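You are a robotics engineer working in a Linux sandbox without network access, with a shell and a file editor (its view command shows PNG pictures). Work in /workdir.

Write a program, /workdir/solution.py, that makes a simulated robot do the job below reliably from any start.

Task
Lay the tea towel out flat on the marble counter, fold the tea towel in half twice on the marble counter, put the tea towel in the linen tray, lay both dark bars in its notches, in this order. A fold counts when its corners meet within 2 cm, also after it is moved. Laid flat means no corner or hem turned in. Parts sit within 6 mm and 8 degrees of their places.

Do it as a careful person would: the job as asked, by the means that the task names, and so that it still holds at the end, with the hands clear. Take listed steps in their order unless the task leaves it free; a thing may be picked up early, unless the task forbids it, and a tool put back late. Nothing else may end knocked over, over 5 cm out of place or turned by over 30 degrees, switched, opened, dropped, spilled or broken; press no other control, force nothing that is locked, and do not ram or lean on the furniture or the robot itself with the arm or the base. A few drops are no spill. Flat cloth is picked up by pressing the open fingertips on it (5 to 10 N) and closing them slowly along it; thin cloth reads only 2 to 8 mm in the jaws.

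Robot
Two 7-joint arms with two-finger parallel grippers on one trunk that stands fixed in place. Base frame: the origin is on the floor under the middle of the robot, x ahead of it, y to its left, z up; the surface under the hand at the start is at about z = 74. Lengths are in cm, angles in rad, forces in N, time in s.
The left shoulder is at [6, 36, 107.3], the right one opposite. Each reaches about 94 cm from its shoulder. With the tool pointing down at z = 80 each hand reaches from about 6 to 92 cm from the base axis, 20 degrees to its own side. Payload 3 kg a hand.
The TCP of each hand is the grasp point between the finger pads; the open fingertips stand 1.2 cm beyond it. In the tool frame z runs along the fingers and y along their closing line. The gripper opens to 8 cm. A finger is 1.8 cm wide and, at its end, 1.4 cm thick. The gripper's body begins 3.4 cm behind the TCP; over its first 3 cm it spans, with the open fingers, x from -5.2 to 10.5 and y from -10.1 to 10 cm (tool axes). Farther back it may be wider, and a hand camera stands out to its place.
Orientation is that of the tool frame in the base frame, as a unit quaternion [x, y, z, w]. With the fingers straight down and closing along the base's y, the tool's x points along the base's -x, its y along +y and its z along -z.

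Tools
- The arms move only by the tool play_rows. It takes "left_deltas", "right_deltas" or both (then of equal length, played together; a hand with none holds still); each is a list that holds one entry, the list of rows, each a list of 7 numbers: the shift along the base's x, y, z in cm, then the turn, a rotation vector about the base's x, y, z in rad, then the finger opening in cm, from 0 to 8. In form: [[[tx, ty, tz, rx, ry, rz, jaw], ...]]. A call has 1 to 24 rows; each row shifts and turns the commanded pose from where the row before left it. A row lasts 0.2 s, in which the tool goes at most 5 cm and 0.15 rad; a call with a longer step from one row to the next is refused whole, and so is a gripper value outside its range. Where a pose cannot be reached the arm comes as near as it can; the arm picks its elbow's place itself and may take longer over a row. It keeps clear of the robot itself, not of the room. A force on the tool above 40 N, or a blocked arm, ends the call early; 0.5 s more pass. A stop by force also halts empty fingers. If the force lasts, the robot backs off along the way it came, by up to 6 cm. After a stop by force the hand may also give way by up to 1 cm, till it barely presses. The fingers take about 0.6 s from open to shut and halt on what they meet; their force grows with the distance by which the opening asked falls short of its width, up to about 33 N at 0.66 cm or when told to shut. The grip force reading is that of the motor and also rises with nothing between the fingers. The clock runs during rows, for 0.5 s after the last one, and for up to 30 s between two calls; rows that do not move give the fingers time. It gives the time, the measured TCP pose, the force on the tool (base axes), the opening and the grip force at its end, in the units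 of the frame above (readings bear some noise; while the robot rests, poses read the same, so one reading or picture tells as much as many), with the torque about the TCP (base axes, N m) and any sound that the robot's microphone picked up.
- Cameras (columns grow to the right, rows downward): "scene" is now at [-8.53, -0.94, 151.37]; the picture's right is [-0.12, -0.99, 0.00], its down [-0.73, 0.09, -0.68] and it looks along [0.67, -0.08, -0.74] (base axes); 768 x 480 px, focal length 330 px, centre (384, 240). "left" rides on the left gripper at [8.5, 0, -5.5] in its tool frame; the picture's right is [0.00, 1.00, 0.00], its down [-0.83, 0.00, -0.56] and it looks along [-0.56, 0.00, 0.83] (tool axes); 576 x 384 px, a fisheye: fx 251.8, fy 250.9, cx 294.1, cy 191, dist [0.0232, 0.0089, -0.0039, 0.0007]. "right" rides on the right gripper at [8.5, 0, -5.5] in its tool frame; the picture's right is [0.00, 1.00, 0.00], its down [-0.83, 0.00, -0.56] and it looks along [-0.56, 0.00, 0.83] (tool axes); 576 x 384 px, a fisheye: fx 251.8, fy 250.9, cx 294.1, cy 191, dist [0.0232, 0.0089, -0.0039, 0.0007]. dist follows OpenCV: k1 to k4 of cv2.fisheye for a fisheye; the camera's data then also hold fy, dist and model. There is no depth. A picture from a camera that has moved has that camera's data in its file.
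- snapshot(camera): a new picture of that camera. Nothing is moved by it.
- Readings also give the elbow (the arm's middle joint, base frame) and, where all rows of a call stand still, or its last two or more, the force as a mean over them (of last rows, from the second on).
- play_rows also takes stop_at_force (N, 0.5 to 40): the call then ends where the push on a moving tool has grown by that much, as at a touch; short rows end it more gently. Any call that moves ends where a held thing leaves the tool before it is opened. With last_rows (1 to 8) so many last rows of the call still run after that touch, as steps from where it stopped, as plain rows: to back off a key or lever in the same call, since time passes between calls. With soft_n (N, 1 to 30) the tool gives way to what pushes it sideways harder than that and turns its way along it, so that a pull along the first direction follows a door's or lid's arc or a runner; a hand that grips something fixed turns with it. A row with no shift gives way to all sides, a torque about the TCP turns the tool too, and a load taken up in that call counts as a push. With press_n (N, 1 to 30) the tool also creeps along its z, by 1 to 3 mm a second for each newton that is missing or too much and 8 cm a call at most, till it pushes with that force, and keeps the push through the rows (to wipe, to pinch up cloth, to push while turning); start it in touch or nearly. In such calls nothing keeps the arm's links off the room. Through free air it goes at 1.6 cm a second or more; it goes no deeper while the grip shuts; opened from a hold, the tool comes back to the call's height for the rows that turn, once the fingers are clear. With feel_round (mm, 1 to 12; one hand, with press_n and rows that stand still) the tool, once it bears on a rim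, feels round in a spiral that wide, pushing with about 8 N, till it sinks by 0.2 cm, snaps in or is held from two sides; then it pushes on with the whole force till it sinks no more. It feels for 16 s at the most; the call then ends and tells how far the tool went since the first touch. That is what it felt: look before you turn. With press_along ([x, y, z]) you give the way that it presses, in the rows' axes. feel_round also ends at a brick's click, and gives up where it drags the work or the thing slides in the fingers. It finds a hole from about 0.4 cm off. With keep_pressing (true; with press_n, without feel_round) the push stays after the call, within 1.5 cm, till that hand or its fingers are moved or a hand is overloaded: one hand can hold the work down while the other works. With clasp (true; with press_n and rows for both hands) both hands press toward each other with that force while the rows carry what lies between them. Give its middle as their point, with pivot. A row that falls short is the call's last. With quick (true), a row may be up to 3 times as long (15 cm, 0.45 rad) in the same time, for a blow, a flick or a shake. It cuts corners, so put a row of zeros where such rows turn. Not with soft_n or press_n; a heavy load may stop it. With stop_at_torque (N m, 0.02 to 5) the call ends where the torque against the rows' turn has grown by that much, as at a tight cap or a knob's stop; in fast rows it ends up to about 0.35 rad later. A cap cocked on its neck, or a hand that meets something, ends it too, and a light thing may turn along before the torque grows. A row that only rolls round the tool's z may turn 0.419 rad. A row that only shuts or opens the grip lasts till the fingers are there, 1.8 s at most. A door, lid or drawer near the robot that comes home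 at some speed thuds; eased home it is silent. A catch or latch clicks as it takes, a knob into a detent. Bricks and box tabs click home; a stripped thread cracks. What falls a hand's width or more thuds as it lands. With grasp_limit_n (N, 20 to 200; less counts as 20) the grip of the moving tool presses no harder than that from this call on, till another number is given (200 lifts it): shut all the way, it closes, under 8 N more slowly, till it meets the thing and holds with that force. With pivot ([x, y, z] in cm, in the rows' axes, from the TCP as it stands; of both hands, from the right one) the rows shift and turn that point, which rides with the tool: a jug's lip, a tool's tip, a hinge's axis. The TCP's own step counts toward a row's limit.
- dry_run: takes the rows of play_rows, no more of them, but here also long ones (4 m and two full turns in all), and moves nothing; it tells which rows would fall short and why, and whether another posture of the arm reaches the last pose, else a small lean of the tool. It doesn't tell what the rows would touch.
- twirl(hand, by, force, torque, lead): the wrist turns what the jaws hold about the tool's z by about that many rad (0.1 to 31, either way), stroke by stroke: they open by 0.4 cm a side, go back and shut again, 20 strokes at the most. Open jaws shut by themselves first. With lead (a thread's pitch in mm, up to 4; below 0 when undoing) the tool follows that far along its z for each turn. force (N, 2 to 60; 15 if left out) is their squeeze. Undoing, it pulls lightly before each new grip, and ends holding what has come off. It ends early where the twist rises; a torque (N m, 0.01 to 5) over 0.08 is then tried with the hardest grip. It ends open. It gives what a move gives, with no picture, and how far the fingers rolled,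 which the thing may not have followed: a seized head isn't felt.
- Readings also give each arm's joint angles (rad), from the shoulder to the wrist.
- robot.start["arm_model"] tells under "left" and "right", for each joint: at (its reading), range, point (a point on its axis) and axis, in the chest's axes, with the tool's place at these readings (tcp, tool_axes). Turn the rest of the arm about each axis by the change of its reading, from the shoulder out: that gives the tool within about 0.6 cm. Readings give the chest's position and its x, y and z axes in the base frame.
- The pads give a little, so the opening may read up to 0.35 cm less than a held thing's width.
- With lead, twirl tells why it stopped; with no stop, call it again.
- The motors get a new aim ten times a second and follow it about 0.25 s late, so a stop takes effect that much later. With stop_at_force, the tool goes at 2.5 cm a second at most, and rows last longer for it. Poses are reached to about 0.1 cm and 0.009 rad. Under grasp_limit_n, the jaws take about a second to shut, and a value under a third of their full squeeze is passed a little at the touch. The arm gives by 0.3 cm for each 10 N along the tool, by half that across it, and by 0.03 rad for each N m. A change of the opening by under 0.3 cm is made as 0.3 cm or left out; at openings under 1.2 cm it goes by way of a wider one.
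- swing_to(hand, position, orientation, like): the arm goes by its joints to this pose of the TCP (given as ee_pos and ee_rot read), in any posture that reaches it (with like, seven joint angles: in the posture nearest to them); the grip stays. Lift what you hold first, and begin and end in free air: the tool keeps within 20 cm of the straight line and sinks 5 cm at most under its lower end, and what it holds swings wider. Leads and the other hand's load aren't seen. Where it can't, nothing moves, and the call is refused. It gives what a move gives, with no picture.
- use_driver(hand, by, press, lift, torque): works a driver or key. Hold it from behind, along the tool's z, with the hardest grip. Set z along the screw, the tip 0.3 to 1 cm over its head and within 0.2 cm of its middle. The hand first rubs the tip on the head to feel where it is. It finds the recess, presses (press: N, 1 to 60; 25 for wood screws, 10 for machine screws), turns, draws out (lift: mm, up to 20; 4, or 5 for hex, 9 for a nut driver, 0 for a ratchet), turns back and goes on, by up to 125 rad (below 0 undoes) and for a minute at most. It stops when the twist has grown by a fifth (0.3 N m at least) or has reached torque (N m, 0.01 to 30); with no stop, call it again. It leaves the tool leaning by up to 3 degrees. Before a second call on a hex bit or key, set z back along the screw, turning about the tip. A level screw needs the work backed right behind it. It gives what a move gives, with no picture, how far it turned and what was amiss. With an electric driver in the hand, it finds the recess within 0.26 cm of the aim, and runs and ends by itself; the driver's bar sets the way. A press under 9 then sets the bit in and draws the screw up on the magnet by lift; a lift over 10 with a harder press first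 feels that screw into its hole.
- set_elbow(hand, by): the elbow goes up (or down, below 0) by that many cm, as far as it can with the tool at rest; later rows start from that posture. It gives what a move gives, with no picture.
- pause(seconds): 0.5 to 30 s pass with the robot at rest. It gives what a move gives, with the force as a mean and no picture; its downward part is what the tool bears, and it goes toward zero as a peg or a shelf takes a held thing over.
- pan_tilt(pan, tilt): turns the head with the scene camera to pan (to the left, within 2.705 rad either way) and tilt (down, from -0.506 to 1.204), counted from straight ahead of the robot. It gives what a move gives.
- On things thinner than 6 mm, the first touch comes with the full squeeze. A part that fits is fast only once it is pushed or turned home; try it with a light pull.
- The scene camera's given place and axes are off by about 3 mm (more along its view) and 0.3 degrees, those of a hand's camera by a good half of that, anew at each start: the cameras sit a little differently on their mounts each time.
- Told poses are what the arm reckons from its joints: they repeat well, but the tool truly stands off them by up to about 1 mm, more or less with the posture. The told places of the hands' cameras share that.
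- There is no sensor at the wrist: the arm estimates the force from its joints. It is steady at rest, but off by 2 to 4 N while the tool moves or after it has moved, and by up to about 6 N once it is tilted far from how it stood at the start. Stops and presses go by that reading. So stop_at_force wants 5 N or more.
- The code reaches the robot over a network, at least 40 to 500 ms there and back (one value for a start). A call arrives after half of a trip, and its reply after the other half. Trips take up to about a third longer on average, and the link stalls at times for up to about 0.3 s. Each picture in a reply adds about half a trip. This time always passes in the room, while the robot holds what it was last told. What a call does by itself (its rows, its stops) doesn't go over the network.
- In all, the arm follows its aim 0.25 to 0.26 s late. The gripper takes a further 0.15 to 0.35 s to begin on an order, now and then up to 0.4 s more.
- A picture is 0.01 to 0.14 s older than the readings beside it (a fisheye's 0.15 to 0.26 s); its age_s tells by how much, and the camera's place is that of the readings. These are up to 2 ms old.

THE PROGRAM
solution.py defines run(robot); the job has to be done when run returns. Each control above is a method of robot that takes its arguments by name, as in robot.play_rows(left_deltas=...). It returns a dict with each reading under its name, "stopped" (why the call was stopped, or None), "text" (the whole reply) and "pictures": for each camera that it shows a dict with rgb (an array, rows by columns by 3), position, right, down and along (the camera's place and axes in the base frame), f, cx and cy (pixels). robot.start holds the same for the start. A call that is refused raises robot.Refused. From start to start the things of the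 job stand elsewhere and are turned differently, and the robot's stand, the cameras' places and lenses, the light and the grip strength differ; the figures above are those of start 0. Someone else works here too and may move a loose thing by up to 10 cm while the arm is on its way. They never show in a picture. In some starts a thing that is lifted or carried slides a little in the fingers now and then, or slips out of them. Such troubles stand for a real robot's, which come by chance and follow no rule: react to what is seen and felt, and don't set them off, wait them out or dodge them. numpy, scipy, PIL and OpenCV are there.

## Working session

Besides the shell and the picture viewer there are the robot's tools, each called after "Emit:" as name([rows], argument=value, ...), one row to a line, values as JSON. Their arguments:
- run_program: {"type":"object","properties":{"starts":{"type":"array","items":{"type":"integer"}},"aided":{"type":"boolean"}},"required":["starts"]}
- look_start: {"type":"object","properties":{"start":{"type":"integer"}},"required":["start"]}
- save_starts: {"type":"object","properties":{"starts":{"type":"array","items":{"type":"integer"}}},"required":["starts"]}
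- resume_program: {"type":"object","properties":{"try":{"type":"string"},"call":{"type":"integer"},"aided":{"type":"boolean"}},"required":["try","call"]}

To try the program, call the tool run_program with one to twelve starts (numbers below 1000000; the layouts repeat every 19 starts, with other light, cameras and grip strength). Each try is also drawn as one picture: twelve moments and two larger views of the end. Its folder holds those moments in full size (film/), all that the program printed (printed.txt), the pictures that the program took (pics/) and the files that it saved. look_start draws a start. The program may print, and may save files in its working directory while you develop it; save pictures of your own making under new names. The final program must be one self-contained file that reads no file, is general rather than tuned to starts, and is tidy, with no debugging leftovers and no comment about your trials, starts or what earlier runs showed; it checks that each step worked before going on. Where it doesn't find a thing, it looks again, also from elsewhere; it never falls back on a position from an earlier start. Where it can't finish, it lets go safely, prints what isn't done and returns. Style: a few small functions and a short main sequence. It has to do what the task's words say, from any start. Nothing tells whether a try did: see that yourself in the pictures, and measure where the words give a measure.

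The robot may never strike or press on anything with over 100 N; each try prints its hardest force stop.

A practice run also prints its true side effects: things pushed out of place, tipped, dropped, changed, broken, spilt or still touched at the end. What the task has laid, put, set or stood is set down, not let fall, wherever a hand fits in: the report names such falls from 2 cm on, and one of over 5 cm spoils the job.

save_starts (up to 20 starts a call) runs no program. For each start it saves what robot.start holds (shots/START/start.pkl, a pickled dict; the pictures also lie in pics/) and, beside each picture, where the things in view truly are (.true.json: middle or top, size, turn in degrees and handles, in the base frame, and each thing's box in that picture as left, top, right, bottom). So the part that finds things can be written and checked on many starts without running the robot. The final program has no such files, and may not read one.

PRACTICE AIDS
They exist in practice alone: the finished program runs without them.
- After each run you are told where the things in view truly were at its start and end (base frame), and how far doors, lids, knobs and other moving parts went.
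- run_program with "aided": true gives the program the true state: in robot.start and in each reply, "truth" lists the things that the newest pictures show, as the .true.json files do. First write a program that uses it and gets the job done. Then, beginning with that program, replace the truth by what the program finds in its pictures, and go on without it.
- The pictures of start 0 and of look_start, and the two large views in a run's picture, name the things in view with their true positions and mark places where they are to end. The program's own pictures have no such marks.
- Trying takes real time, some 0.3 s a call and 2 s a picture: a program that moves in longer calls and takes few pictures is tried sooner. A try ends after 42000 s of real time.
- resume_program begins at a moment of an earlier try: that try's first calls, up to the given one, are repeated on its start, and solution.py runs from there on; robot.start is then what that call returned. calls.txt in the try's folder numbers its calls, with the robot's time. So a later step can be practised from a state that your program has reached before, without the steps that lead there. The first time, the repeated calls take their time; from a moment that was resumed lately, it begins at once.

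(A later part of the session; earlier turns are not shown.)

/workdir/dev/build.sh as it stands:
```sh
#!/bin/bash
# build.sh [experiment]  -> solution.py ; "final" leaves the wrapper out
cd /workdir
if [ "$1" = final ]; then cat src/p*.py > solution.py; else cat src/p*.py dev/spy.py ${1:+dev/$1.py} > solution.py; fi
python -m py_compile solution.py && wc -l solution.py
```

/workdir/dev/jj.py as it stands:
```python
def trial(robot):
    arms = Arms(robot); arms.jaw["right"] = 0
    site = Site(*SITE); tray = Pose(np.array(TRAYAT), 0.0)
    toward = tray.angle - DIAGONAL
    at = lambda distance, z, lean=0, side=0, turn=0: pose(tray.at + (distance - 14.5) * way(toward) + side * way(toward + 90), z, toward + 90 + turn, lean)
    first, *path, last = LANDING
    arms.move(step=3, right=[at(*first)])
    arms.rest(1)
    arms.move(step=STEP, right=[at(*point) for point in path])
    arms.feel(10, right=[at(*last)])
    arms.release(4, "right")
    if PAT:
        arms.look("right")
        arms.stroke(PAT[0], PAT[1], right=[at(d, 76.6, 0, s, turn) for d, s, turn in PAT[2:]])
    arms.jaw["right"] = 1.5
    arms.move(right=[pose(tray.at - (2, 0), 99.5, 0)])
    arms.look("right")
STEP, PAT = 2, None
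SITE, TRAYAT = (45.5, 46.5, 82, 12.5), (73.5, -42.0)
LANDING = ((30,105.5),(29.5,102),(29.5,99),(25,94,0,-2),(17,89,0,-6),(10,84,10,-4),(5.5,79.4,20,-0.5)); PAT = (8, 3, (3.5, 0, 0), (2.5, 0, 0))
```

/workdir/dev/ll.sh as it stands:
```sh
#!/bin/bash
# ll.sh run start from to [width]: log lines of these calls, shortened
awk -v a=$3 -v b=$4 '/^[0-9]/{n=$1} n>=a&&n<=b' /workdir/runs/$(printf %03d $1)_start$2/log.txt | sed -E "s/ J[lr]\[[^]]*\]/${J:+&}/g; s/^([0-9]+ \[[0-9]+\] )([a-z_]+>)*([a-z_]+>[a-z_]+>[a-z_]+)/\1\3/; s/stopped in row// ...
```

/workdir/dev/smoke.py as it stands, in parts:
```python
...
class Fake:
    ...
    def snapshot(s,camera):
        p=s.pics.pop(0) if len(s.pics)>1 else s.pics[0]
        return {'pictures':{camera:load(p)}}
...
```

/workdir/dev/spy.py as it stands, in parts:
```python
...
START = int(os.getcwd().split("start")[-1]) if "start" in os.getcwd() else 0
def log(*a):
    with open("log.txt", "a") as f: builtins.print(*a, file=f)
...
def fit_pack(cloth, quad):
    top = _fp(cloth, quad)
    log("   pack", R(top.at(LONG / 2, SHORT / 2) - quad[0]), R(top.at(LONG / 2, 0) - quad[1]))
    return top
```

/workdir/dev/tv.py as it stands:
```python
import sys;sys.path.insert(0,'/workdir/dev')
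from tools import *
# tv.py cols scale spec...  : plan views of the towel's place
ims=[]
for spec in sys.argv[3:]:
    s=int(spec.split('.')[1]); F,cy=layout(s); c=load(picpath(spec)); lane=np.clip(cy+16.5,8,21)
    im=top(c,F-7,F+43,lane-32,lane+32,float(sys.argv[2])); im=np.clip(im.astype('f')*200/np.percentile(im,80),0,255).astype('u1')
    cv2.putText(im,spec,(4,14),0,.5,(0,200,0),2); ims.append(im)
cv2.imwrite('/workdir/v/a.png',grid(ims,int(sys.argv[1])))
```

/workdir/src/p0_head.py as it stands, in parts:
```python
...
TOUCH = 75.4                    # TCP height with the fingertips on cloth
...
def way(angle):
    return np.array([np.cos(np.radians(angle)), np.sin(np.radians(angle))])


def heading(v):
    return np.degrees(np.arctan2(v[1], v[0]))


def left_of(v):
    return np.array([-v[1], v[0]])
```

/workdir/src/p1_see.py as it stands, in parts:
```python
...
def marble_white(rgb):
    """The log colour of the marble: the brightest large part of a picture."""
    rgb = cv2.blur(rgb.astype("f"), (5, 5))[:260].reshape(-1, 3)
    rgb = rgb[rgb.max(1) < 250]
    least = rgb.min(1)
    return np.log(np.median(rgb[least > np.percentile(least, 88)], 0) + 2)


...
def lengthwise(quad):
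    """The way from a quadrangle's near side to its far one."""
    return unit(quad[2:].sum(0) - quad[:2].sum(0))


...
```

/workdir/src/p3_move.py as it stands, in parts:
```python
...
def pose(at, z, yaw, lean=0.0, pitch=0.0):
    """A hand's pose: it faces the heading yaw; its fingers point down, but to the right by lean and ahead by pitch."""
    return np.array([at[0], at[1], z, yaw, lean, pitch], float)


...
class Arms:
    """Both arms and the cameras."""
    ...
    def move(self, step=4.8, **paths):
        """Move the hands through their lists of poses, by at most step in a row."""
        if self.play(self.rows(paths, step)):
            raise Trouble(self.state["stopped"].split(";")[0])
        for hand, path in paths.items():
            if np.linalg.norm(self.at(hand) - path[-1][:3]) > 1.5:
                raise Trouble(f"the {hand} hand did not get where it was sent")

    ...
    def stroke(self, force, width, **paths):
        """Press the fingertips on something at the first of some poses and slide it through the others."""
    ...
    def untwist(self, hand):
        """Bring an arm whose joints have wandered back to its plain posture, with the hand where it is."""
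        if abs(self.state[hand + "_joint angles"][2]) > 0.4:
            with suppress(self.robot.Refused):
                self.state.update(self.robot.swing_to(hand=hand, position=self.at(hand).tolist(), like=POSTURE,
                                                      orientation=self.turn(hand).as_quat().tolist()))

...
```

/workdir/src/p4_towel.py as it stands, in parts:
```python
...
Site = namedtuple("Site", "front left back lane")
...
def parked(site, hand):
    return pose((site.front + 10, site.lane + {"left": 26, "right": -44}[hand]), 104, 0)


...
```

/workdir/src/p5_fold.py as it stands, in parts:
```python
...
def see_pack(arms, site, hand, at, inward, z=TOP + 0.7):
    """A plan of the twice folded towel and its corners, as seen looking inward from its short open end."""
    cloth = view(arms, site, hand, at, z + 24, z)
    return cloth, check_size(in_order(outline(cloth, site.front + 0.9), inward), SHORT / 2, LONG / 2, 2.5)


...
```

Emit:
run_program(starts=[278,279,280,281,282,283,284,288,289,290,291,293], aided=true)

```text
start 278: the program ran to its end; ended at 192 s after 89 calls; force stops 0; side effects: none; picture: runs/076_start278/film.png
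truly, at the start (base frame, cm): tea towel middle [59.9, 36.0, 76.1], its own corners [[44.1, 34.7, 74.1], [58.9, 29.5, 74.1], [69.5, 43.6, 74.1], [64.8, 41.6, 75.9]], 23% lying open; marble counter top [69.9, 1.0, 74.0], turned 90.0 degrees; linen tray top [68.5, -37.0, 74.8], turned -90.0 degrees; dark bar middle [44.8, -37.4, 74.8], turned -93.0 degrees; dark bar middle [51.1, -37.2, 74.8], turned -95.0 degrees; linen tray middle [68.5, -37.0, 76.3], turned -90.0 degrees; mailer leaflet middle [89.1, 0.5, 88.7], turned -80.0 degrees; hopper lid middle [75.5, -58.3, 74.7], turned -90.0 degrees; copper hopper middle [65.5, -62.8, 76.3], turned -90.0 degrees; pusher block middle [69.0, 57.5, 75.8], turned -90.0 degrees
truly, at the end (base frame, cm): tea towel middle [60.0, 18.3, 74.1], its own corners [[77.5, 41.1, 74.5], [77.4, -4.4, 74.3], [42.4, -4.4, 74.1], [42.2, 40.3, 74.1]], 99% lying open; marble counter top [69.9, 1.0, 74.0], turned 90.0 degrees; linen tray top [68.5, -37.0, 74.8], turned -90.0 degrees; dark bar middle [44.8, -37.4, 74.8], turned -93.0 degrees; dark bar middle [51.1, -37.2, 74.8], turned -95.0 degrees; linen tray middle [68.5, -37.0, 76.3], turned -90.0 degrees
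truly, parts that move: blue mailer front wall turns from 90 (shut) to 0 (open) degrees: 0 at the start, 0 to 0 on the way, 0 at the end; blue mailer right front ear turns from 90 (shut) to 0 (open) degrees: -0 at the start, -0 to -0 on the way, -0 at the end

start 279: the program ran to its end; ended at 319 s after 136 calls; force stops 1, the hardest at 40 N; side effects: none; picture: runs/076_start279/film.png
truly, at the start (base frame, cm): tea towel middle [67.9, 36.0, 76.0], its own corners [[52.7, 33.6, 74.1], [67.1, 29.3, 74.1], [78.0, 43.3, 74.1], [72.1, 41.8, 76.0]], 21% lying open; marble counter top [79.9, 1.0, 74.0], turned 90.0 degrees; linen tray top [78.5, -37.0, 74.8], turned -90.0 degrees; dark bar middle [55.4, -30.2, 74.8], turned -90.0 degrees; dark bar middle [60.0, -37.9, 74.8], turned -91.0 degrees; linen tray middle [78.5, -37.0, 76.3], turned -90.0 degrees
truly, at the end (base frame, cm): tea towel middle [69.4, 17.2, 74.1], its own corners [[87.0, -5.3, 74.2], [86.5, 39.7, 74.1], [51.2, 39.3, 74.1], [52.6, -4.5, 74.1]], 97% lying open; marble counter top [79.9, 1.0, 74.0], turned 90.0 degrees; linen tray top [78.5, -37.0, 74.8], turned -90.0 degrees; dark bar middle [55.4, -30.2, 74.8], turned -90.0 degrees; dark bar middle [60.0, -37.9, 74.8], turned -91.0 degrees; linen tray middle [78.5, -37.0, 76.3], turned -90.0 degrees; mailer leaflet middle [98.8, 4.7, 88.7], turned -95.0 degrees
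truly, parts that move: blue mailer left front ear turns from 90 (shut) to 0 (open) degrees: -0 at the start, -0 to -0 on the way, -0 at the end; blue mailer front wall turns from 90 (shut) to 0 (open) degrees: 0 at the start, 0 to 0 on the way, 0 at the end

start 280: the program ran to its end; ended at 208 s after 89 calls; force stops 0; side effects: none; picture: runs/076_start280/film.png
truly, at the start (base frame, cm): tea towel middle [61.7, 40.0, 75.9], its own corners [[45.5, 37.3, 74.1], [60.0, 33.6, 74.1], [71.1, 49.2, 74.1], [65.2, 47.1, 75.0]], 23% lying open; marble counter top [74.9, 6.0, 74.0], turned 90.0 degrees; linen tray top [73.5, -32.0, 74.8], turned -90.0 degrees; dark bar middle [50.5, -26.4, 74.8], turned -93.0 degrees; dark bar middle [54.5, -30.7, 74.8], turned -90.0 degrees; mailer leaflet middle [89.5, 16.8, 88.7], turned -84.0 degrees; linen tray middle [73.5, -32.0, 76.3], turned -90.0 degrees; wing nut middle [55.0, 62.5, 75.2], turned -120.0 degrees
truly, at the end (base frame, cm): tea towel middle [63.2, 21.6, 74.1], its own corners [[80.5, 44.1, 74.7], [81.2, -1.0, 74.3], [45.7, -1.2, 74.1], [45.6, 43.5, 74.1]], 100% lying open; marble counter top [74.9, 6.0, 74.0], turned 90.0 degrees; linen tray top [73.5, -32.0, 74.8], turned -90.0 degrees; dark bar middle [50.5, -26.4, 74.8], turned -93.0 degrees; dark bar middle [54.5, -30.7, 74.8], turned -90.0 degrees; linen tray middle [73.5, -32.0, 76.3], turned -90.0 degrees; mailer leaflet middle [89.5, 16.8, 88.7], turned -84.0 degrees; grounds drawer middle [56.4, -57.8, 76.3], turned -90.0 degrees
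truly, parts that move: blue mailer left inner wall turns from 90 (shut) to 0 (open) degrees: -0 at the start, -0 to -0 on the way, -0 at the end; blue mailer left wall top turns from 90 (shut) to 0 (open) degrees: -0 at the start, -0 to -0 on the way, -0 at the end; blue mailer left outer wall turns from 90 (shut) to 0 (open) degrees: -0 at the start, -0 to -0 on the way, -0 at the end; blue mailer left front ear turns from 90 (shut) to 0 (open) degrees: -0 at the start, -0 to -0 on the way, -0 at the end; blue mailer front wall turns from 90 (shut) to 0 (open) degrees: 0 at the start, 0 to 0 on the way, 0 at the end

start 281: the program ran to its end; ended at 391 s after 172 calls; force stops 0; side effects: none; picture: runs/076_start281/film.png
truly, at the start (base frame, cm): tea towel middle [73.4, 42.6, 76.2], its own corners [[57.6, 40.1, 74.1], [70.2, 36.0, 74.1], [83.6, 50.1, 74.1], [77.6, 47.2, 78.1]], 21% lying open; marble counter top [79.9, 6.0, 74.0], turned 90.0 degrees; linen tray top [78.5, -32.0, 74.8], turned -90.0 degrees; dark bar middle [55.4, -19.7, 74.8], turned -96.0 degrees; dark bar middle [61.2, -32.0, 74.8], turned -91.0 degrees; linen tray middle [78.5, -32.0, 76.3], turned -90.0 degrees; wing nut middle [60.0, 62.5, 75.2], turned -120.0 degrees
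truly, at the end (base frame, cm): tea towel middle [69.3, 20.2, 74.2], its own corners [[51.9, 43.3, 74.1], [51.7, -1.4, 74.1], [86.9, -2.9, 74.1], [86.4, 42.3, 75.3]], 98% lying open; marble counter top [79.9, 6.0, 74.0], turned 90.0 degrees; linen tray top [78.5, -32.0, 74.8], turned -90.0 degrees; dark bar middle [55.4, -19.7, 74.8], turned -96.0 degrees; dark bar middle [61.2, -32.0, 74.8], turned -91.0 degrees; linen tray middle [78.5, -32.0, 76.3], turned -90.0 degrees; grounds drawer middle [61.4, -57.8, 76.3], turned -90.0 degrees
truly, parts that move: blue mailer left inner wall turns from 90 (shut) to 0 (open) degrees: -0 at the start, -0 to -0 on the way, -0 at the end; blue mailer left outer wall turns from 90 (shut) to 0 (open) degrees: -0 at the start, -0 to -0 on the way, -0 at the end; blue mailer left front ear turns from 90 (shut) to 0 (open) degrees: -0 at the start, -0 to -0 on the way, -0 at the end; blue mailer front wall turns from 90 (shut) to 0 (open) degrees: 0 at the start, 0 to 0 on the way, 0 at the end; blue mailer right front ear turns from 90 (shut) to 0 (open) degrees: -0 at the start, -0 to -0 on the way, -0 at the end

start 282: the program ran to its end; ended at 166 s after 77 calls; force stops 0; side effects: none; picture: runs/076_start282/film.png
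truly, at the start (base frame, cm): tea towel middle [75.2, 31.8, 76.0], its own corners [[59.0, 34.9, 74.1], [70.8, 25.8, 74.1], [86.5, 35.0, 74.1], [82.3, 37.4, 74.1]], 23% lying open; marble counter top [75.0, -4.0, 74.0], turned 90.0 degrees; linen tray top [73.5, -42.0, 74.8], turned -90.0 degrees; dark bar middle [48.3, -41.6, 74.8], turned -94.0 degrees; dark bar middle [54.2, -33.8, 74.8], turned -98.0 degrees; linen tray middle [73.5, -42.0, 76.3], turned -90.0 degrees; pusher block middle [74.0, 52.5, 75.8], turned -90.0 degrees; wing nut middle [55.0, 52.5, 75.2], turned -120.0 degrees; thick washer middle [66.5, 53.5, 74.4], turned -90.0 degrees; mailer leaflet middle [89.1, -5.5, 88.7], turned -107.0 degrees; wing nut middle [59.5, 59.5, 75.2], turned -70.0 degrees; thick washer middle [67.5, 60.0, 74.4], turned -90.0 degrees
truly, at the end (base frame, cm): tea towel middle [65.0, 17.0, 74.2], its own corners [[44.3, 36.7, 73.8], [52.6, -8.0, 74.1], [81.9, -2.6, 74.1], [76.6, 40.9, 75.9]], 95% lying open; marble counter top [75.0, -4.0, 74.0], turned 90.0 degrees; linen tray top [73.5, -42.0, 74.8], turned -90.0 degrees; dark bar middle [48.3, -41.6, 74.8], turned -94.0 degrees; dark bar middle [54.2, -33.8, 74.8], turned -98.0 degrees; linen tray middle [73.5, -42.0, 76.3], turned -90.0 degrees; mailer leaflet middle [89.1, -5.5, 88.7], turned -107.0 degrees
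truly, parts that move: blue mailer left inner wall turns from 90 (shut) to 0 (open) degrees: -0 at the start, -0 to -0 on the way, -0 at the end; blue mailer left outer wall turns from 90 (shut) to 0 (open) degrees: -0 at the start, -0 to -0 on the way, -0 at the end; blue mailer left front ear turns from 90 (shut) to 0 (open) degrees: -0 at the start, -0 to -0 on the way, -0 at the end

start 283: the program ran to its end; ended at 308 s after 120 calls; force stops 0; side effects: none; picture: runs/076_start283/film.png
truly, at the start (base frame, cm): tea towel middle [60.0, 28.2, 76.1], its own corners [[44.4, 31.5, 74.1], [56.0, 22.7, 74.1], [70.5, 32.5, 74.1], [65.5, 33.4, 78.6]], 22% lying open; marble counter top [70.0, -4.0, 74.0], turned 90.0 degrees; linen tray top [68.5, -42.0, 74.8], turned -90.0 degrees; dark bar middle [45.0, -40.8, 74.8], turned -95.0 degrees; dark bar middle [50.9, -41.0, 74.8], turned 92.0 degrees; linen tray middle [68.5, -42.0, 76.3], turned -90.0 degrees; mailer leaflet middle [86.6, 6.6, 88.7], turned -77.0 degrees; grounds drawer middle [51.4, -67.8, 76.3], turned -90.0 degrees; copper hopper middle [65.5, -67.8, 76.3], turned -90.0 degrees
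truly, at the end (base frame, cm): tea towel middle [58.5, 12.5, 74.1], its own corners [[40.0, 34.6, 74.2], [41.7, -9.7, 74.6], [77.0, -9.9, 74.1], [74.9, 34.5, 74.1]], 99% lying open; marble counter top [70.0, -4.0, 74.0], turned 90.0 degrees; linen tray top [68.5, -42.0, 74.8], turned -90.0 degrees; dark bar middle [45.0, -40.8, 74.8], turned -95.0 degrees; dark bar middle [50.9, -41.0, 74.8], turned 92.0 degrees; linen tray middle [68.5, -42.0, 76.3], turned -90.0 degrees; mailer leaflet middle [86.6, 6.6, 88.7], turned -77.0 degrees
truly, parts that move: blue mailer left inner wall turns from 90 (shut) to 0 (open) degrees: -0 at the start, -0 to -0 on the way, -0 at the end; blue mailer left outer wall turns from 90 (shut) to 0 (open) degrees: -0 at the start, -0 to -0 on the way, -0 at the end; blue mailer left front ear turns from 90 (shut) to 0 (open) degrees: -0 at the start, -0 to -0 on the way, -0 at the end; blue mailer front wall turns from 90 (shut) to 0 (open) degrees: 0 at the start, 0 to 0 on the way, 0 at the end

start 284: the program ran to its end; ended at 366 s after 134 calls; force stops 0; side effects: none; picture: runs/076_start284/film.png
truly, at the start (base frame, cm): tea towel middle [65.3, 27.7, 76.3], its own corners [[49.5, 24.3, 74.1], [63.8, 21.2, 74.1], [73.7, 34.7, 74.1], [64.4, 26.8, 80.0]], 20% lying open; marble counter top [75.0, -4.0, 74.0], turned 90.0 degrees; linen tray top [73.5, -42.0, 74.8], turned -90.0 degrees; dark bar middle [49.6, -42.7, 74.8], turned -96.0 degrees; dark bar middle [55.5, -33.5, 74.8], turned -87.0 degrees; linen tray middle [73.5, -42.0, 76.3], turned -90.0 degrees; grounds drawer middle [56.4, -67.8, 76.3], turned -90.0 degrees; copper hopper middle [70.5, -67.8, 76.3], turned -90.0 degrees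; wing nut middle [55.0, 52.5, 75.2], turned -120.0 degrees; hopper lid middle [80.5, -63.3, 74.7], turned -90.0 degrees
truly, at the end (base frame, cm): tea towel middle [73.1, 18.7, 74.7], its own corners [[52.9, 27.7, 74.1], [80.8, 1.5, 74.1], [64.8, 4.7, 75.0], [75.8, 42.8, 74.7]], 51% lying open; marble counter top [75.0, -4.0, 74.0], turned 90.0 degrees; linen tray top [73.5, -42.0, 74.8], turned -90.0 degrees; dark bar middle [49.6, -42.7, 74.8], turned -96.0 degrees; dark bar middle [55.5, -33.5, 74.8], turned -87.0 degrees; pusher block middle [74.0, 52.5, 75.8], turned -90.0 degrees; thick washer middle [66.5, 53.5, 74.4], turned -90.0 degrees; follower disc middle [78.0, 60.0, 75.8], turned -90.0 degrees; thick washer middle [67.5, 60.0, 74.4], turned -90.0 degrees; wing nut middle [55.0, 52.5, 75.2], turned -120.0 degrees; wing nut middle [59.5, 59.5, 75.2], turned -70.0 degrees; press base middle [70.0, 76.0, 81.6], turned -90.0 degrees; cheese press leaflet middle [94.6, 78.0, 87.3], turned -90.0 degrees; press bar middle [53.5, 75.0, 74.9], turned -88.0 degrees
truly, parts that move: blue mailer front wall turns from 90 (shut) to 0 (open) degrees: 0 at the start, 0 to 0 on the way, 0 at the end; blue mailer right front ear turns from 90 (shut) to 0 (open) degrees: -0 at the start, -0 to -0 on the way, -0 at the end

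start 288: the program ran to its end; ended at 209 s after 84 calls; force stops 0; side effects: none; picture: runs/076_start288/film.png
truly, at the start (base frame, cm): tea towel middle [62.3, 28.4, 76.2], its own corners [[47.6, 22.1, 74.1], [62.6, 21.6, 74.1], [68.8, 38.5, 74.1], [63.6, 25.6, 79.7]], 22% lying open; marble counter top [70.0, -9.0, 74.0], turned 90.0 degrees; linen tray top [68.5, -47.0, 74.8], turned -90.0 degrees; dark bar middle [43.6, -43.6, 74.8], turned -92.0 degrees; dark bar middle [49.4, -45.6, 74.8], turned -79.0 degrees; linen tray middle [68.5, -47.0, 76.3], turned -90.0 degrees; grounds drawer middle [51.4, -72.8, 76.3], turned -90.0 degrees; copper hopper middle [65.5, -72.8, 76.3], turned -90.0 degrees; mailer leaflet middle [87.4, -3.2, 88.7], turned -86.0 degrees; hopper lid middle [75.5, -68.3, 74.7], turned -90.0 degrees
truly, at the end (base frame, cm): tea towel middle [59.5, 7.4, 74.1], its own corners [[77.0, 29.5, 74.9], [75.6, -14.5, 75.7], [41.7, -14.7, 74.1], [42.5, 30.1, 74.2]], 98% lying open; marble counter top [70.0, -9.0, 74.0], turned 90.0 degrees; linen tray top [68.5, -47.0, 74.8], turned -90.0 degrees; dark bar middle [43.6, -43.6, 74.8], turned -92.0 degrees; dark bar middle [49.4, -45.6, 74.8], turned -79.0 degrees; linen tray middle [68.5, -47.0, 76.3], turned -90.0 degrees; mailer leaflet middle [87.4, -3.2, 88.7], turned -86.0 degrees

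start 289: the program ran to its end; ended at 194 s after 84 calls; force stops 0; side effects: none; picture: runs/076_start289/film.png
truly, at the start (base frame, cm): tea towel middle [65.4, 37.1, 75.9], its own corners [[49.2, 35.3, 74.1], [64.2, 30.4, 74.1], [74.0, 45.8, 74.1], [70.2, 41.0, 75.1]], 23% lying open; marble counter top [70.0, -4.0, 74.0], turned 90.0 degrees; linen tray top [68.5, -42.0, 74.8], turned -90.0 degrees; dark bar middle [46.2, -42.7, 74.8], turned -90.0 degrees; dark bar middle [51.3, -41.4, 74.8], turned -88.0 degrees; linen tray middle [68.5, -42.0, 76.3], turned -90.0 degrees; mailer leaflet middle [87.5, -2.2, 88.7], turned -99.0 degrees; pusher block middle [69.0, 52.5, 75.8], turned -90.0 degrees; thick washer middle [61.5, 53.5, 74.4], turned -90.0 degrees; wing nut middle [50.0, 52.5, 75.2], turned -120.0 degrees
truly, at the end (base frame, cm): tea towel middle [61.2, 13.0, 74.1], its own corners [[78.7, 35.3, 74.3], [74.6, -8.9, 74.1], [43.4, -9.7, 74.6], [43.4, 35.6, 74.6]], 98% lying open; marble counter top [70.0, -4.0, 74.0], turned 90.0 degrees; linen tray top [68.5, -42.0, 74.8], turned -90.0 degrees; dark bar middle [46.2, -42.7, 74.8], turned -90.0 degrees; dark bar middle [51.3, -41.4, 74.8], turned -88.0 degrees; linen tray middle [68.5, -42.0, 76.3], turned -90.0 degrees; mailer leaflet middle [87.5, -2.2, 88.7], turned -99.0 degrees
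truly, parts that move: blue mailer left front ear turns from 90 (shut) to 0 (open) degrees: -0 at the start, -0 to -0 on the way, -0 at the end; blue mailer front wall turns from 90 (shut) to 0 (open) degrees: 0 at the start, 0 to 0 on the way, 0 at the end; blue mailer right front ear turns from 90 (shut) to 0 (open) degrees: -0 at the start, -0 to -0 on the way, -0 at the end

start 290: the program ran to its end; ended at 211 s after 89 calls; force stops 0; side effects: none; picture: runs/076_start290/film.png
truly, at the start (base frame, cm): tea towel middle [70.6, 23.6, 76.0], its own corners [[55.2, 24.0, 74.1], [67.8, 17.2, 74.1], [82.7, 29.5, 74.1], [75.1, 29.5, 75.4]], 21% lying open; marble counter top [75.0, -9.0, 74.0], turned 90.0 degrees; linen tray top [73.5, -47.0, 74.8], turned -90.0 degrees; dark bar middle [50.3, -46.6, 74.8], turned -90.0 degrees; dark bar middle [55.4, -50.1, 74.8], turned 94.0 degrees; linen tray middle [73.5, -47.0, 76.3], turned -90.0 degrees; mailer leaflet middle [93.9, 4.0, 88.7], turned -86.0 degrees; grounds drawer middle [56.4, -72.8, 76.3], turned -90.0 degrees
truly, at the end (base frame, cm): tea towel middle [64.6, 7.7, 74.1], its own corners [[81.8, 30.3, 75.0], [80.9, -14.6, 75.4], [47.1, -14.6, 74.1], [47.5, 30.1, 74.1]], 99% lying open; marble counter top [75.0, -9.0, 74.0], turned 90.0 degrees; linen tray top [73.5, -47.0, 74.8], turned -90.0 degrees; dark bar middle [50.3, -46.6, 74.8], turned -90.0 degrees; dark bar middle [55.4, -50.1, 74.8], turned 94.0 degrees; linen tray middle [73.5, -47.0, 76.3], turned -90.0 degrees; mailer leaflet middle [93.9, 4.0, 88.7], turned -86.0 degrees
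truly, parts that move: blue mailer left front ear turns from 90 (shut) to 0 (open) degrees: -0 at the start, -0 to -0 on the way, -0 at the end; blue mailer left outer wall turns from 90 (shut) to 0 (open) degrees: -0 at the start, -0 to -0 on the way, -0 at the end; blue mailer front wall turns from 90 (shut) to 0 (open) degrees: -0 at the start, -0 to -0 on the way, -0 at the end; blue mailer right front ear turns from 90 (shut) to 0 (open) degrees: -0 at the start, -0 to -0 on the way, -0 at the end

start 291: the program ran to its end; ended at 219 s after 94 calls; force stops 0; side effects: none; picture: runs/076_start291/film.png
truly, at the start (base frame, cm): tea towel middle [59.9, 17.5, 75.9], its own corners [[44.7, 15.0, 74.1], [59.5, 10.9, 74.2], [68.0, 27.4, 74.1], [58.7, 15.3, 80.3]], 20% lying open; marble counter top [70.0, -14.0, 74.0], turned 90.0 degrees; linen tray top [68.5, -52.0, 74.8], turned -90.0 degrees; dark bar middle [44.4, -49.2, 74.8], turned -87.0 degrees; dark bar middle [49.7, -51.8, 74.8], turned -95.0 degrees; linen tray middle [68.5, -52.0, 76.3], turned -90.0 degrees
truly, at the end (base frame, cm): tea towel middle [59.6, 8.1, 74.1], its own corners [[77.1, 30.6, 74.6], [76.7, -14.7, 74.3], [42.2, -14.2, 74.9], [41.9, 30.5, 74.1]], 98% lying open; marble counter top [70.0, -14.0, 74.0], turned 90.0 degrees; linen tray top [68.5, -52.0, 74.8], turned -90.0 degrees; dark bar middle [44.4, -49.2, 74.8], turned -87.0 degrees; dark bar middle [49.7, -51.8, 74.8], turned -95.0 degrees; linen tray middle [68.5, -52.0, 76.3], turned -90.0 degrees; mailer leaflet middle [86.4, -7.9, 88.7], turned -98.0 degrees
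truly, parts that move: blue mailer left front ear turns from 90 (shut) to 0 (open) degrees: -0 at the start, -0 to -0 on the way, -0 at the end

start 293: the program ran to its end; ended at 290 s after 115 calls; force stops 0; side effects: none; picture: runs/076_start293/film.png
truly, at the start (base frame, cm): tea towel middle [64.1, 29.7, 76.4], its own corners [[49.0, 34.8, 74.1], [59.4, 24.3, 74.2], [76.2, 32.4, 74.1], [62.6, 24.4, 78.0]], 20% lying open; marble counter top [70.0, -4.0, 74.0], turned 90.0 degrees; linen tray top [68.5, -42.0, 74.8], turned -90.0 degrees; dark bar middle [44.0, -40.4, 74.8], turned -94.0 degrees; dark bar middle [50.0, -38.5, 74.8], turned -91.0 degrees; mailer leaflet middle [83.2, 5.2, 88.7], turned -91.0 degrees; linen tray middle [68.5, -42.0, 76.3], turned -90.0 degrees; grounds drawer middle [51.4, -67.8, 76.3], turned -90.0 degrees; copper hopper middle [65.5, -67.8, 76.3], turned -90.0 degrees
truly, at the end (base frame, cm): tea towel middle [58.9, 11.5, 74.1], its own corners [[42.3, 34.4, 75.5], [40.6, -9.6, 74.4], [75.5, -11.6, 74.3], [76.7, 32.8, 75.2]], 98% lying open; marble counter top [70.0, -4.0, 74.0], turned 90.0 degrees; linen tray top [68.5, -42.0, 74.8], turned -90.0 degrees; dark bar middle [44.0, -40.4, 74.8], turned -94.0 degrees; dark bar middle [50.0, -38.5, 74.8], turned -91.0 degrees; linen tray middle [68.5, -42.0, 76.3], turned -90.0 degrees; mailer leaflet middle [83.2, 5.2, 88.7], turned -91.0 degrees
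truly, parts that move: blue mailer left inner wall turns from 90 (shut) to 0 (open) degrees: -0 at the start, -0 to -0 on the way, -0 at the end; blue mailer left front ear turns from 90 (shut) to 0 (open) degrees: -0 at the start, -0 to -0 on the way, -0 at the end; blue mailer left outer wall turns from 90 (shut) to 0 (open) degrees: -0 at the start, -0 to -0 on the way, -0 at the end; blue mailer front wall turns from 90 (shut) to 0 (open) degrees: 0 at the start, 0 to 0 on the way, 0 at the end
```

```bash
cd /workdir; for d in runs/076_*; do mkdir -p keep/$(basename $d); cp -r $d/pics keep/$(basename $d)/; done; python dev/story.py 76 40; grep -h swing runs/076_*/log.txt | head -3; grep -h untwist runs/076_*/log.txt | head -8 | cut -c1-150; S=$(for d in runs/076_*; do grep -m2 "pinch_mate>.*look\|_mate>view>see_cloth>look" $d/log.txt | awk -v s=${d##*start} '{print "76."s"."$1}'; done); python dev/tv.py 6 4 $S
```

```text
s278 [0] DRAW 24:Lc0(1,0.21) ~ 34tail:Rc2(4,0.51) △ {first mate True} 54:Lc3(2,0.21) ~ 64tail:Rc1(4,0.21) △ 78:Rc2(2,0.21) LAY U0.70@89(0.99)
s279 [0] 19:Lc0(2,0.18) ~ 29tail:Rc2(5,0.0) 33tail:Rc2(5,0.0) 37tail:Rc2(5,0.0) 44tail:Rc2(4,0.0) 48tail:Rc2(5,0.0) 52tail:Rc2(5,0.0) 59tail:Rc2(5,0.0) 63tail:Rc2(5,0.0) !66: the force on the tool 67tail:Rc2(4,0.0) ~ !78: the held thing left t 79tail:Rc1(4,0.52) △ {first mate False} 99:Lc2(2,0.18) ~ 109tail:Rc0(5,0.26) △ 123:Rc3(1,0.22) LAY U1.15@136(0.97)
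s280 [0] DRAW 24:Lc0(2,0.27) ~ 34tail:Rc2(3,0.21) △ {first mate True} 54:Lc3(2,0.25) ~ 64tail:Rc1(3,0.2) △ 78:Rc2(2,0.23) LAY U0.45@89(1.0)
s281 [0] 19:Lc0(1,0.25) ~ 29tail:Rc2(4,0.0) 33tail:Rc2(4,0.0) 37tail:Rc2(4,0.0) 44tail:Rc2(4,0.0) 48tail:Rc2(4,0.0) 52tail:Rc2(4,0.0) 59tail:Rc2(4,0.0) 63tail:Rc2(4,0.0) 67tail:Rc2(4,0.0) ~ 80tail:Rc2(8,0.21) △ {first mate False} 100:Lc3(1,0.23) ~ 110tail:Rc2(6,0.44) △ DRAW 135:Lc0(2,0.23) ~ 145tail:Rc2(4,0.32) △ 159:Rc1(2,0.21) LAY U0.75@172(0.98)
s282 [0] 19:Lc0(2,0.25) ~ 29tail:Rc2(4,0.32) △ {first mate True} 49:Lc3(2,0.27) ~ ~ 64tail:Rc2(3,0.32) △ U2.44@77(0.95)
s283 [308] DRAW 24:Lc0(2,0.26) ~ 34tail:Rc2(4,0.43) △ {first mate True} 54:Lc3(1,0.49) ~ 64tail:Rc1(4,0.43) △ 84:Lc0(2,0.23) ~ 94tail:Rc2(4,0.53) △ 108:Rc1(1,0.4) LAY pack120=57.9 U0.63@120(0.99)
s284 [365] 19:Lc0(1,0.24) ~ !28: the held thing left t 29tail:Rc2(4,0.39) △ {first mate True} 49:Lc3(1,0.23) ~ ~ !63: the held thing left t 64tail:Rc1(1,0.53) △ 84:Lc0(1,0.23) ~ 94tail:Rc2(2,0.4) △ 114:Lc3(1,0.23) ~ 124tail:Rc2(11,0.68) △
s288 [0] 19:Lc0(2,0.22) ~ !28: the held thing left t 29tail:Rc2(5,0.34) △ {first mate False} 49:Lc3(2,0.31) ~ 59tail:Rc1(0,0.31) △ 73:Rc2(2,0.25) LAY U0.54@84(0.98)
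s289 [0] 19:Lc0(2,0.23) ~ 29tail:Rc2(3,0.61) △ {first mate True} 49:Lc3(1,0.35) ~ 59tail:Rc1(4,0.29) △ 73:Rc2(1,0.17) LAY U1.99@84(0.98)
s290 [0] 19:Lc0(2,0.25) ~ 29tail:Rc2(2,0.86) △ {first mate True} 49:Lc3(2,0.3) ~ ~ 64tail:Rc1(2,0.46) △ 78:Rc2(2,0.25) LAY U0.80@89(0.99)
s291 [219] 23:Lc0(2,0.0) 27:Lc0(1,0.46) ~ 37tail:Rc2(4,0.37) △ {first mate True} pack51=57.3 58:Lc3(2,0.23) ~ 68tail:Rc1(7,0.83) △ 82:Rc2(1,0.21) LAY pack94=57.0 U0.78@94(0.98)
s293 [0] 19:Lc0(1,0.68) ~ 29tail:Rc2(5,0.32) △ {first mate True} 49:Lc3(2,0.42) ~ 59tail:Rc1(4,0.4) △ under pack73=52.3 80:Lc0(1,0.2) ~ 90tail:Rc2(4,0.68) △ 104:Rc1(1,0.46) LAY U1.60@115(0.98)
120 [308] spread>untwist Jl[0.0,-0.1,0.4,2.2,0.1,1.1,0.4]
51 [118] spread>untwist Jl[0.0,-0.1,0.5,2.1,0.0,1.1,0.5]
94 [219] spread>untwist Jl[-0.0,-0.1,0.5,2.1,0.0,1.1,0.5]
73 [184] spread>untwist Jl[0.1,-0.1,0.4,2.2,0.0,1.0,0.4]
```

View /workdir/v/a.png

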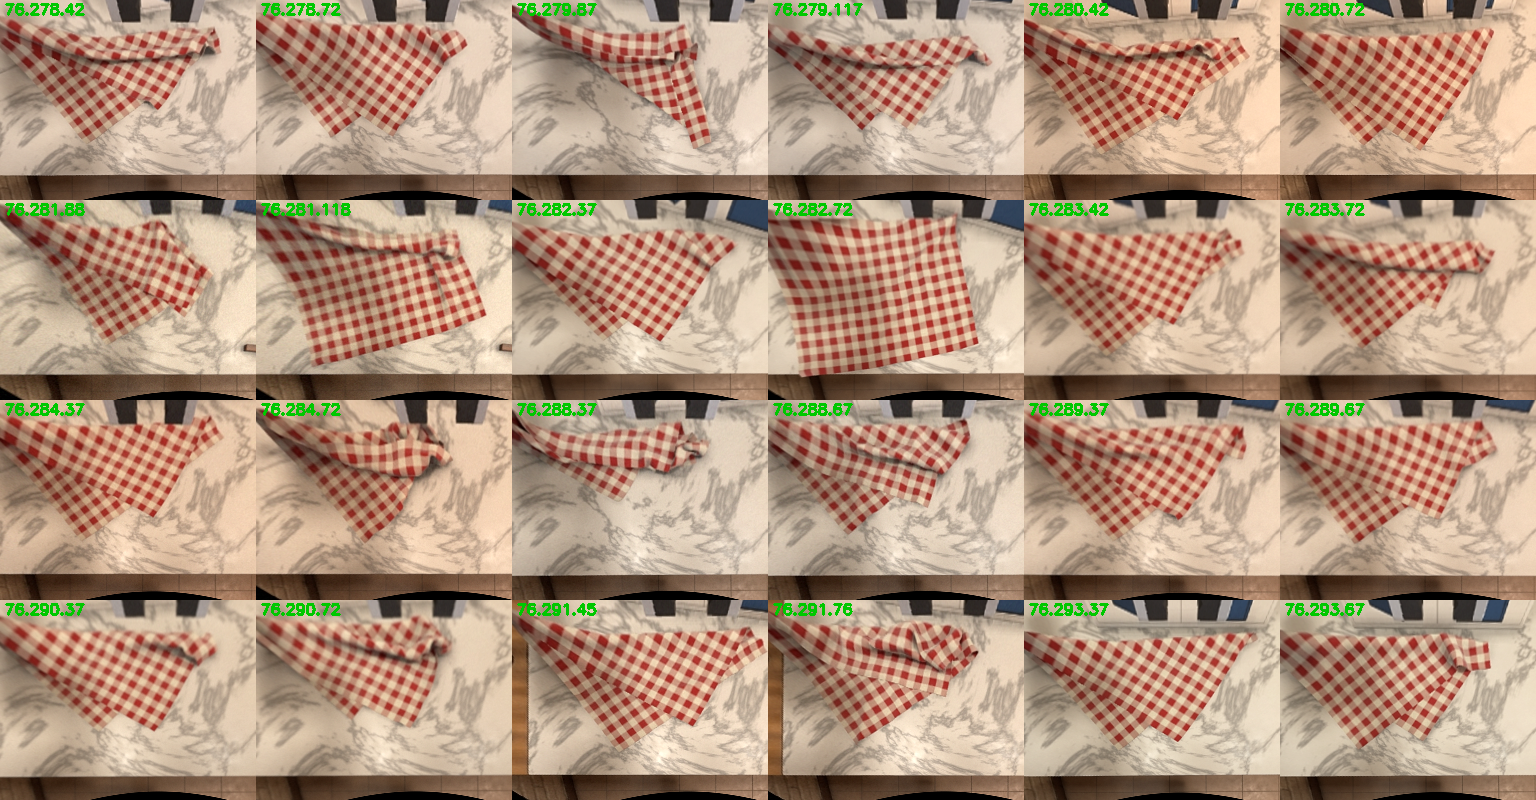

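```bash
cd /workdir; sed -i 's/_joint angles"\]\[2\]) > 0.4:/_joint angles"][2]) > 0.8:/' src/p3_move.py
python - <<'EOF'
import glob,re
S={}
for d in sorted(glob.glob('/workdir/runs/07[5-9]_start*'))+sorted(glob.glob('/workdir/runs/067_start*')):
    for l in open(d+'/log.txt'):
        if l.startswith('   survey'): S[int(d.split('start')[1])]=eval(l.split()[1]); break
open('/workdir/dev/sites.py','w').write('SITES = '+repr(S)+'\n')
EOF
cat > dev/t1.py <<'EOF'
def tighten(arms, quad):
    inward = lengthwise(quad)
    aside = -ASIDE * left_of(inward)
    hold = pose(quad[3] + aside - 2.5 * inward, TOUCH + 0.6, heading(-inward), 0, 12)
    pull = [pose(quad[0] + aside + on * inward - off * left_of(inward), TOUCH + 0.6, heading(inward), 0, 12) for on, off in PULL]
    arms.stroke(FORCE, WIDTH, left=[hold] * len(pull), right=pull)
def trial(robot):
    arms = Arms(robot); site = Site(*SITES[START])
    arms.white["left"] = marble_white(robot.snapshot(camera="left")["pictures"]["left"]["rgb"])
    for k in range(N + 1):
        cloth, quad = see_pack(arms, site, "left", (site.front + 12, site.lane - 11), way(90))
        fit_pack(cloth, quad)
        if k < N:
            tighten(arms, quad)
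            arms.move(right=[parked(site, "right")])
ASIDE, PULL, FORCE, WIDTH, N = 3, ((3.8, 0), (2.2, 0.3)), 5, 0, 1
EOF
cat > dev/tv.sh <<'EOF'
#!/bin/sh
# tv.sh trial "python settings"
cat dev/sites.py dev/$1.py > dev/jj.py; echo "$2" >> dev/jj.py; dev/build.sh jj
EOF
chmod +x dev/tv.sh; dev/tv.sh t1 ""; sed -n 76,82p runs/075_start277/calls.txt | cut -c1-100; dev/ll.sh 75 277 77 80
```

```text
1381 solution.py
76 179.9 s play_rows
77 181.8 s play_rows
78 184.7 s play_rows
79 184.9 s snapshot
80 187.2 s play_rows
81 188.3 s play_rows
82 190.9 s play_rows
77 [182] release>rise>move L[60.3,-12.5,88.0] F[0,-1,2] o5.96
78 [185] see_pack>view>move L[52.3,-3.0,98.7] F[2,-2,-1] o1.52
79 [0] view>see_cloth>look left
   in_order [[44.4,-15.6],[62.2,-14.6],[62.5,7.4],[44.5,7.5]] sides [17.8,22.0,18.0,23.1]
   fit_pack std 0.034 flaw 0.09
   pack [-0.1,1.3] [-0.5,-0.3]
80 [187] slide_to_edge>stroke>move L[51.8,-6.2,88.0] F[2,0,-1] o8.0
```

Emit:
resume_program(try="075_start277", call=79, aided=true)

```text
start 277: the program ran to its end; ended at 203 s after 11 calls; force stops 0; side effects: none; picture: runs/077_start277/film.png
truly, at the start (base frame, cm): tea towel middle [64.5, 23.9, 76.0], its own corners [[48.5, 22.6, 74.1], [63.2, 17.3, 74.1], [74.0, 31.6, 74.1], [65.2, 24.5, 80.3]], 22% lying open; marble counter top [70.0, -14.0, 74.0], turned 90.0 degrees; linen tray top [68.5, -52.0, 74.8], turned -90.0 degrees; dark bar middle [44.5, -38.0, 74.8], turned 82.0 degrees; dark bar middle [49.6, -50.7, 74.8], turned -90.0 degrees; linen tray middle [68.5, -52.0, 76.3], turned -90.0 degrees; mailer leaflet middle [93.7, -24.3, 88.7], turned -90.0 degrees
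truly, at the end (base frame, cm): tea towel middle [52.8, -3.8, 74.4], its own corners [[45.0, -15.6, 74.8], [44.5, -14.5, 74.3], [44.4, -14.6, 74.1], [44.1, -13.9, 75.3]], 26% lying open; marble counter top [70.0, -14.0, 74.0], turned 90.0 degrees; linen tray top [68.5, -52.0, 74.8], turned -90.0 degrees; dark bar middle [44.5, -38.0, 74.8], turned 82.0 degrees; dark bar middle [49.6, -50.7, 74.8], turned -90.0 degrees; linen tray middle [68.5, -52.0, 76.3], turned -90.0 degrees
truly, parts that move: blue mailer left front ear turns from 90 (shut) to 0 (open) degrees: -0 at the start, -0 to -0 on the way, -0 at the end; blue mailer front wall turns from 90 (shut) to 0 (open) degrees: 0 at the start, 0 to 0 on the way, 0 at the end; blue mailer right front ear turns from 90 (shut) to 0 (open) degrees: -0 at the start, -0 to -0 on the way, -0 at the end; blue mailer right outer wall turns from 90 (shut) to 0 (open) degrees: -0 at the start, -0 to -0 on the way, -0 at the end; blue mailer right inner wall turns from 90 (shut) to 0 (open) degrees: -0 at the start, -0 to -0 on the way, -0 at the end
```

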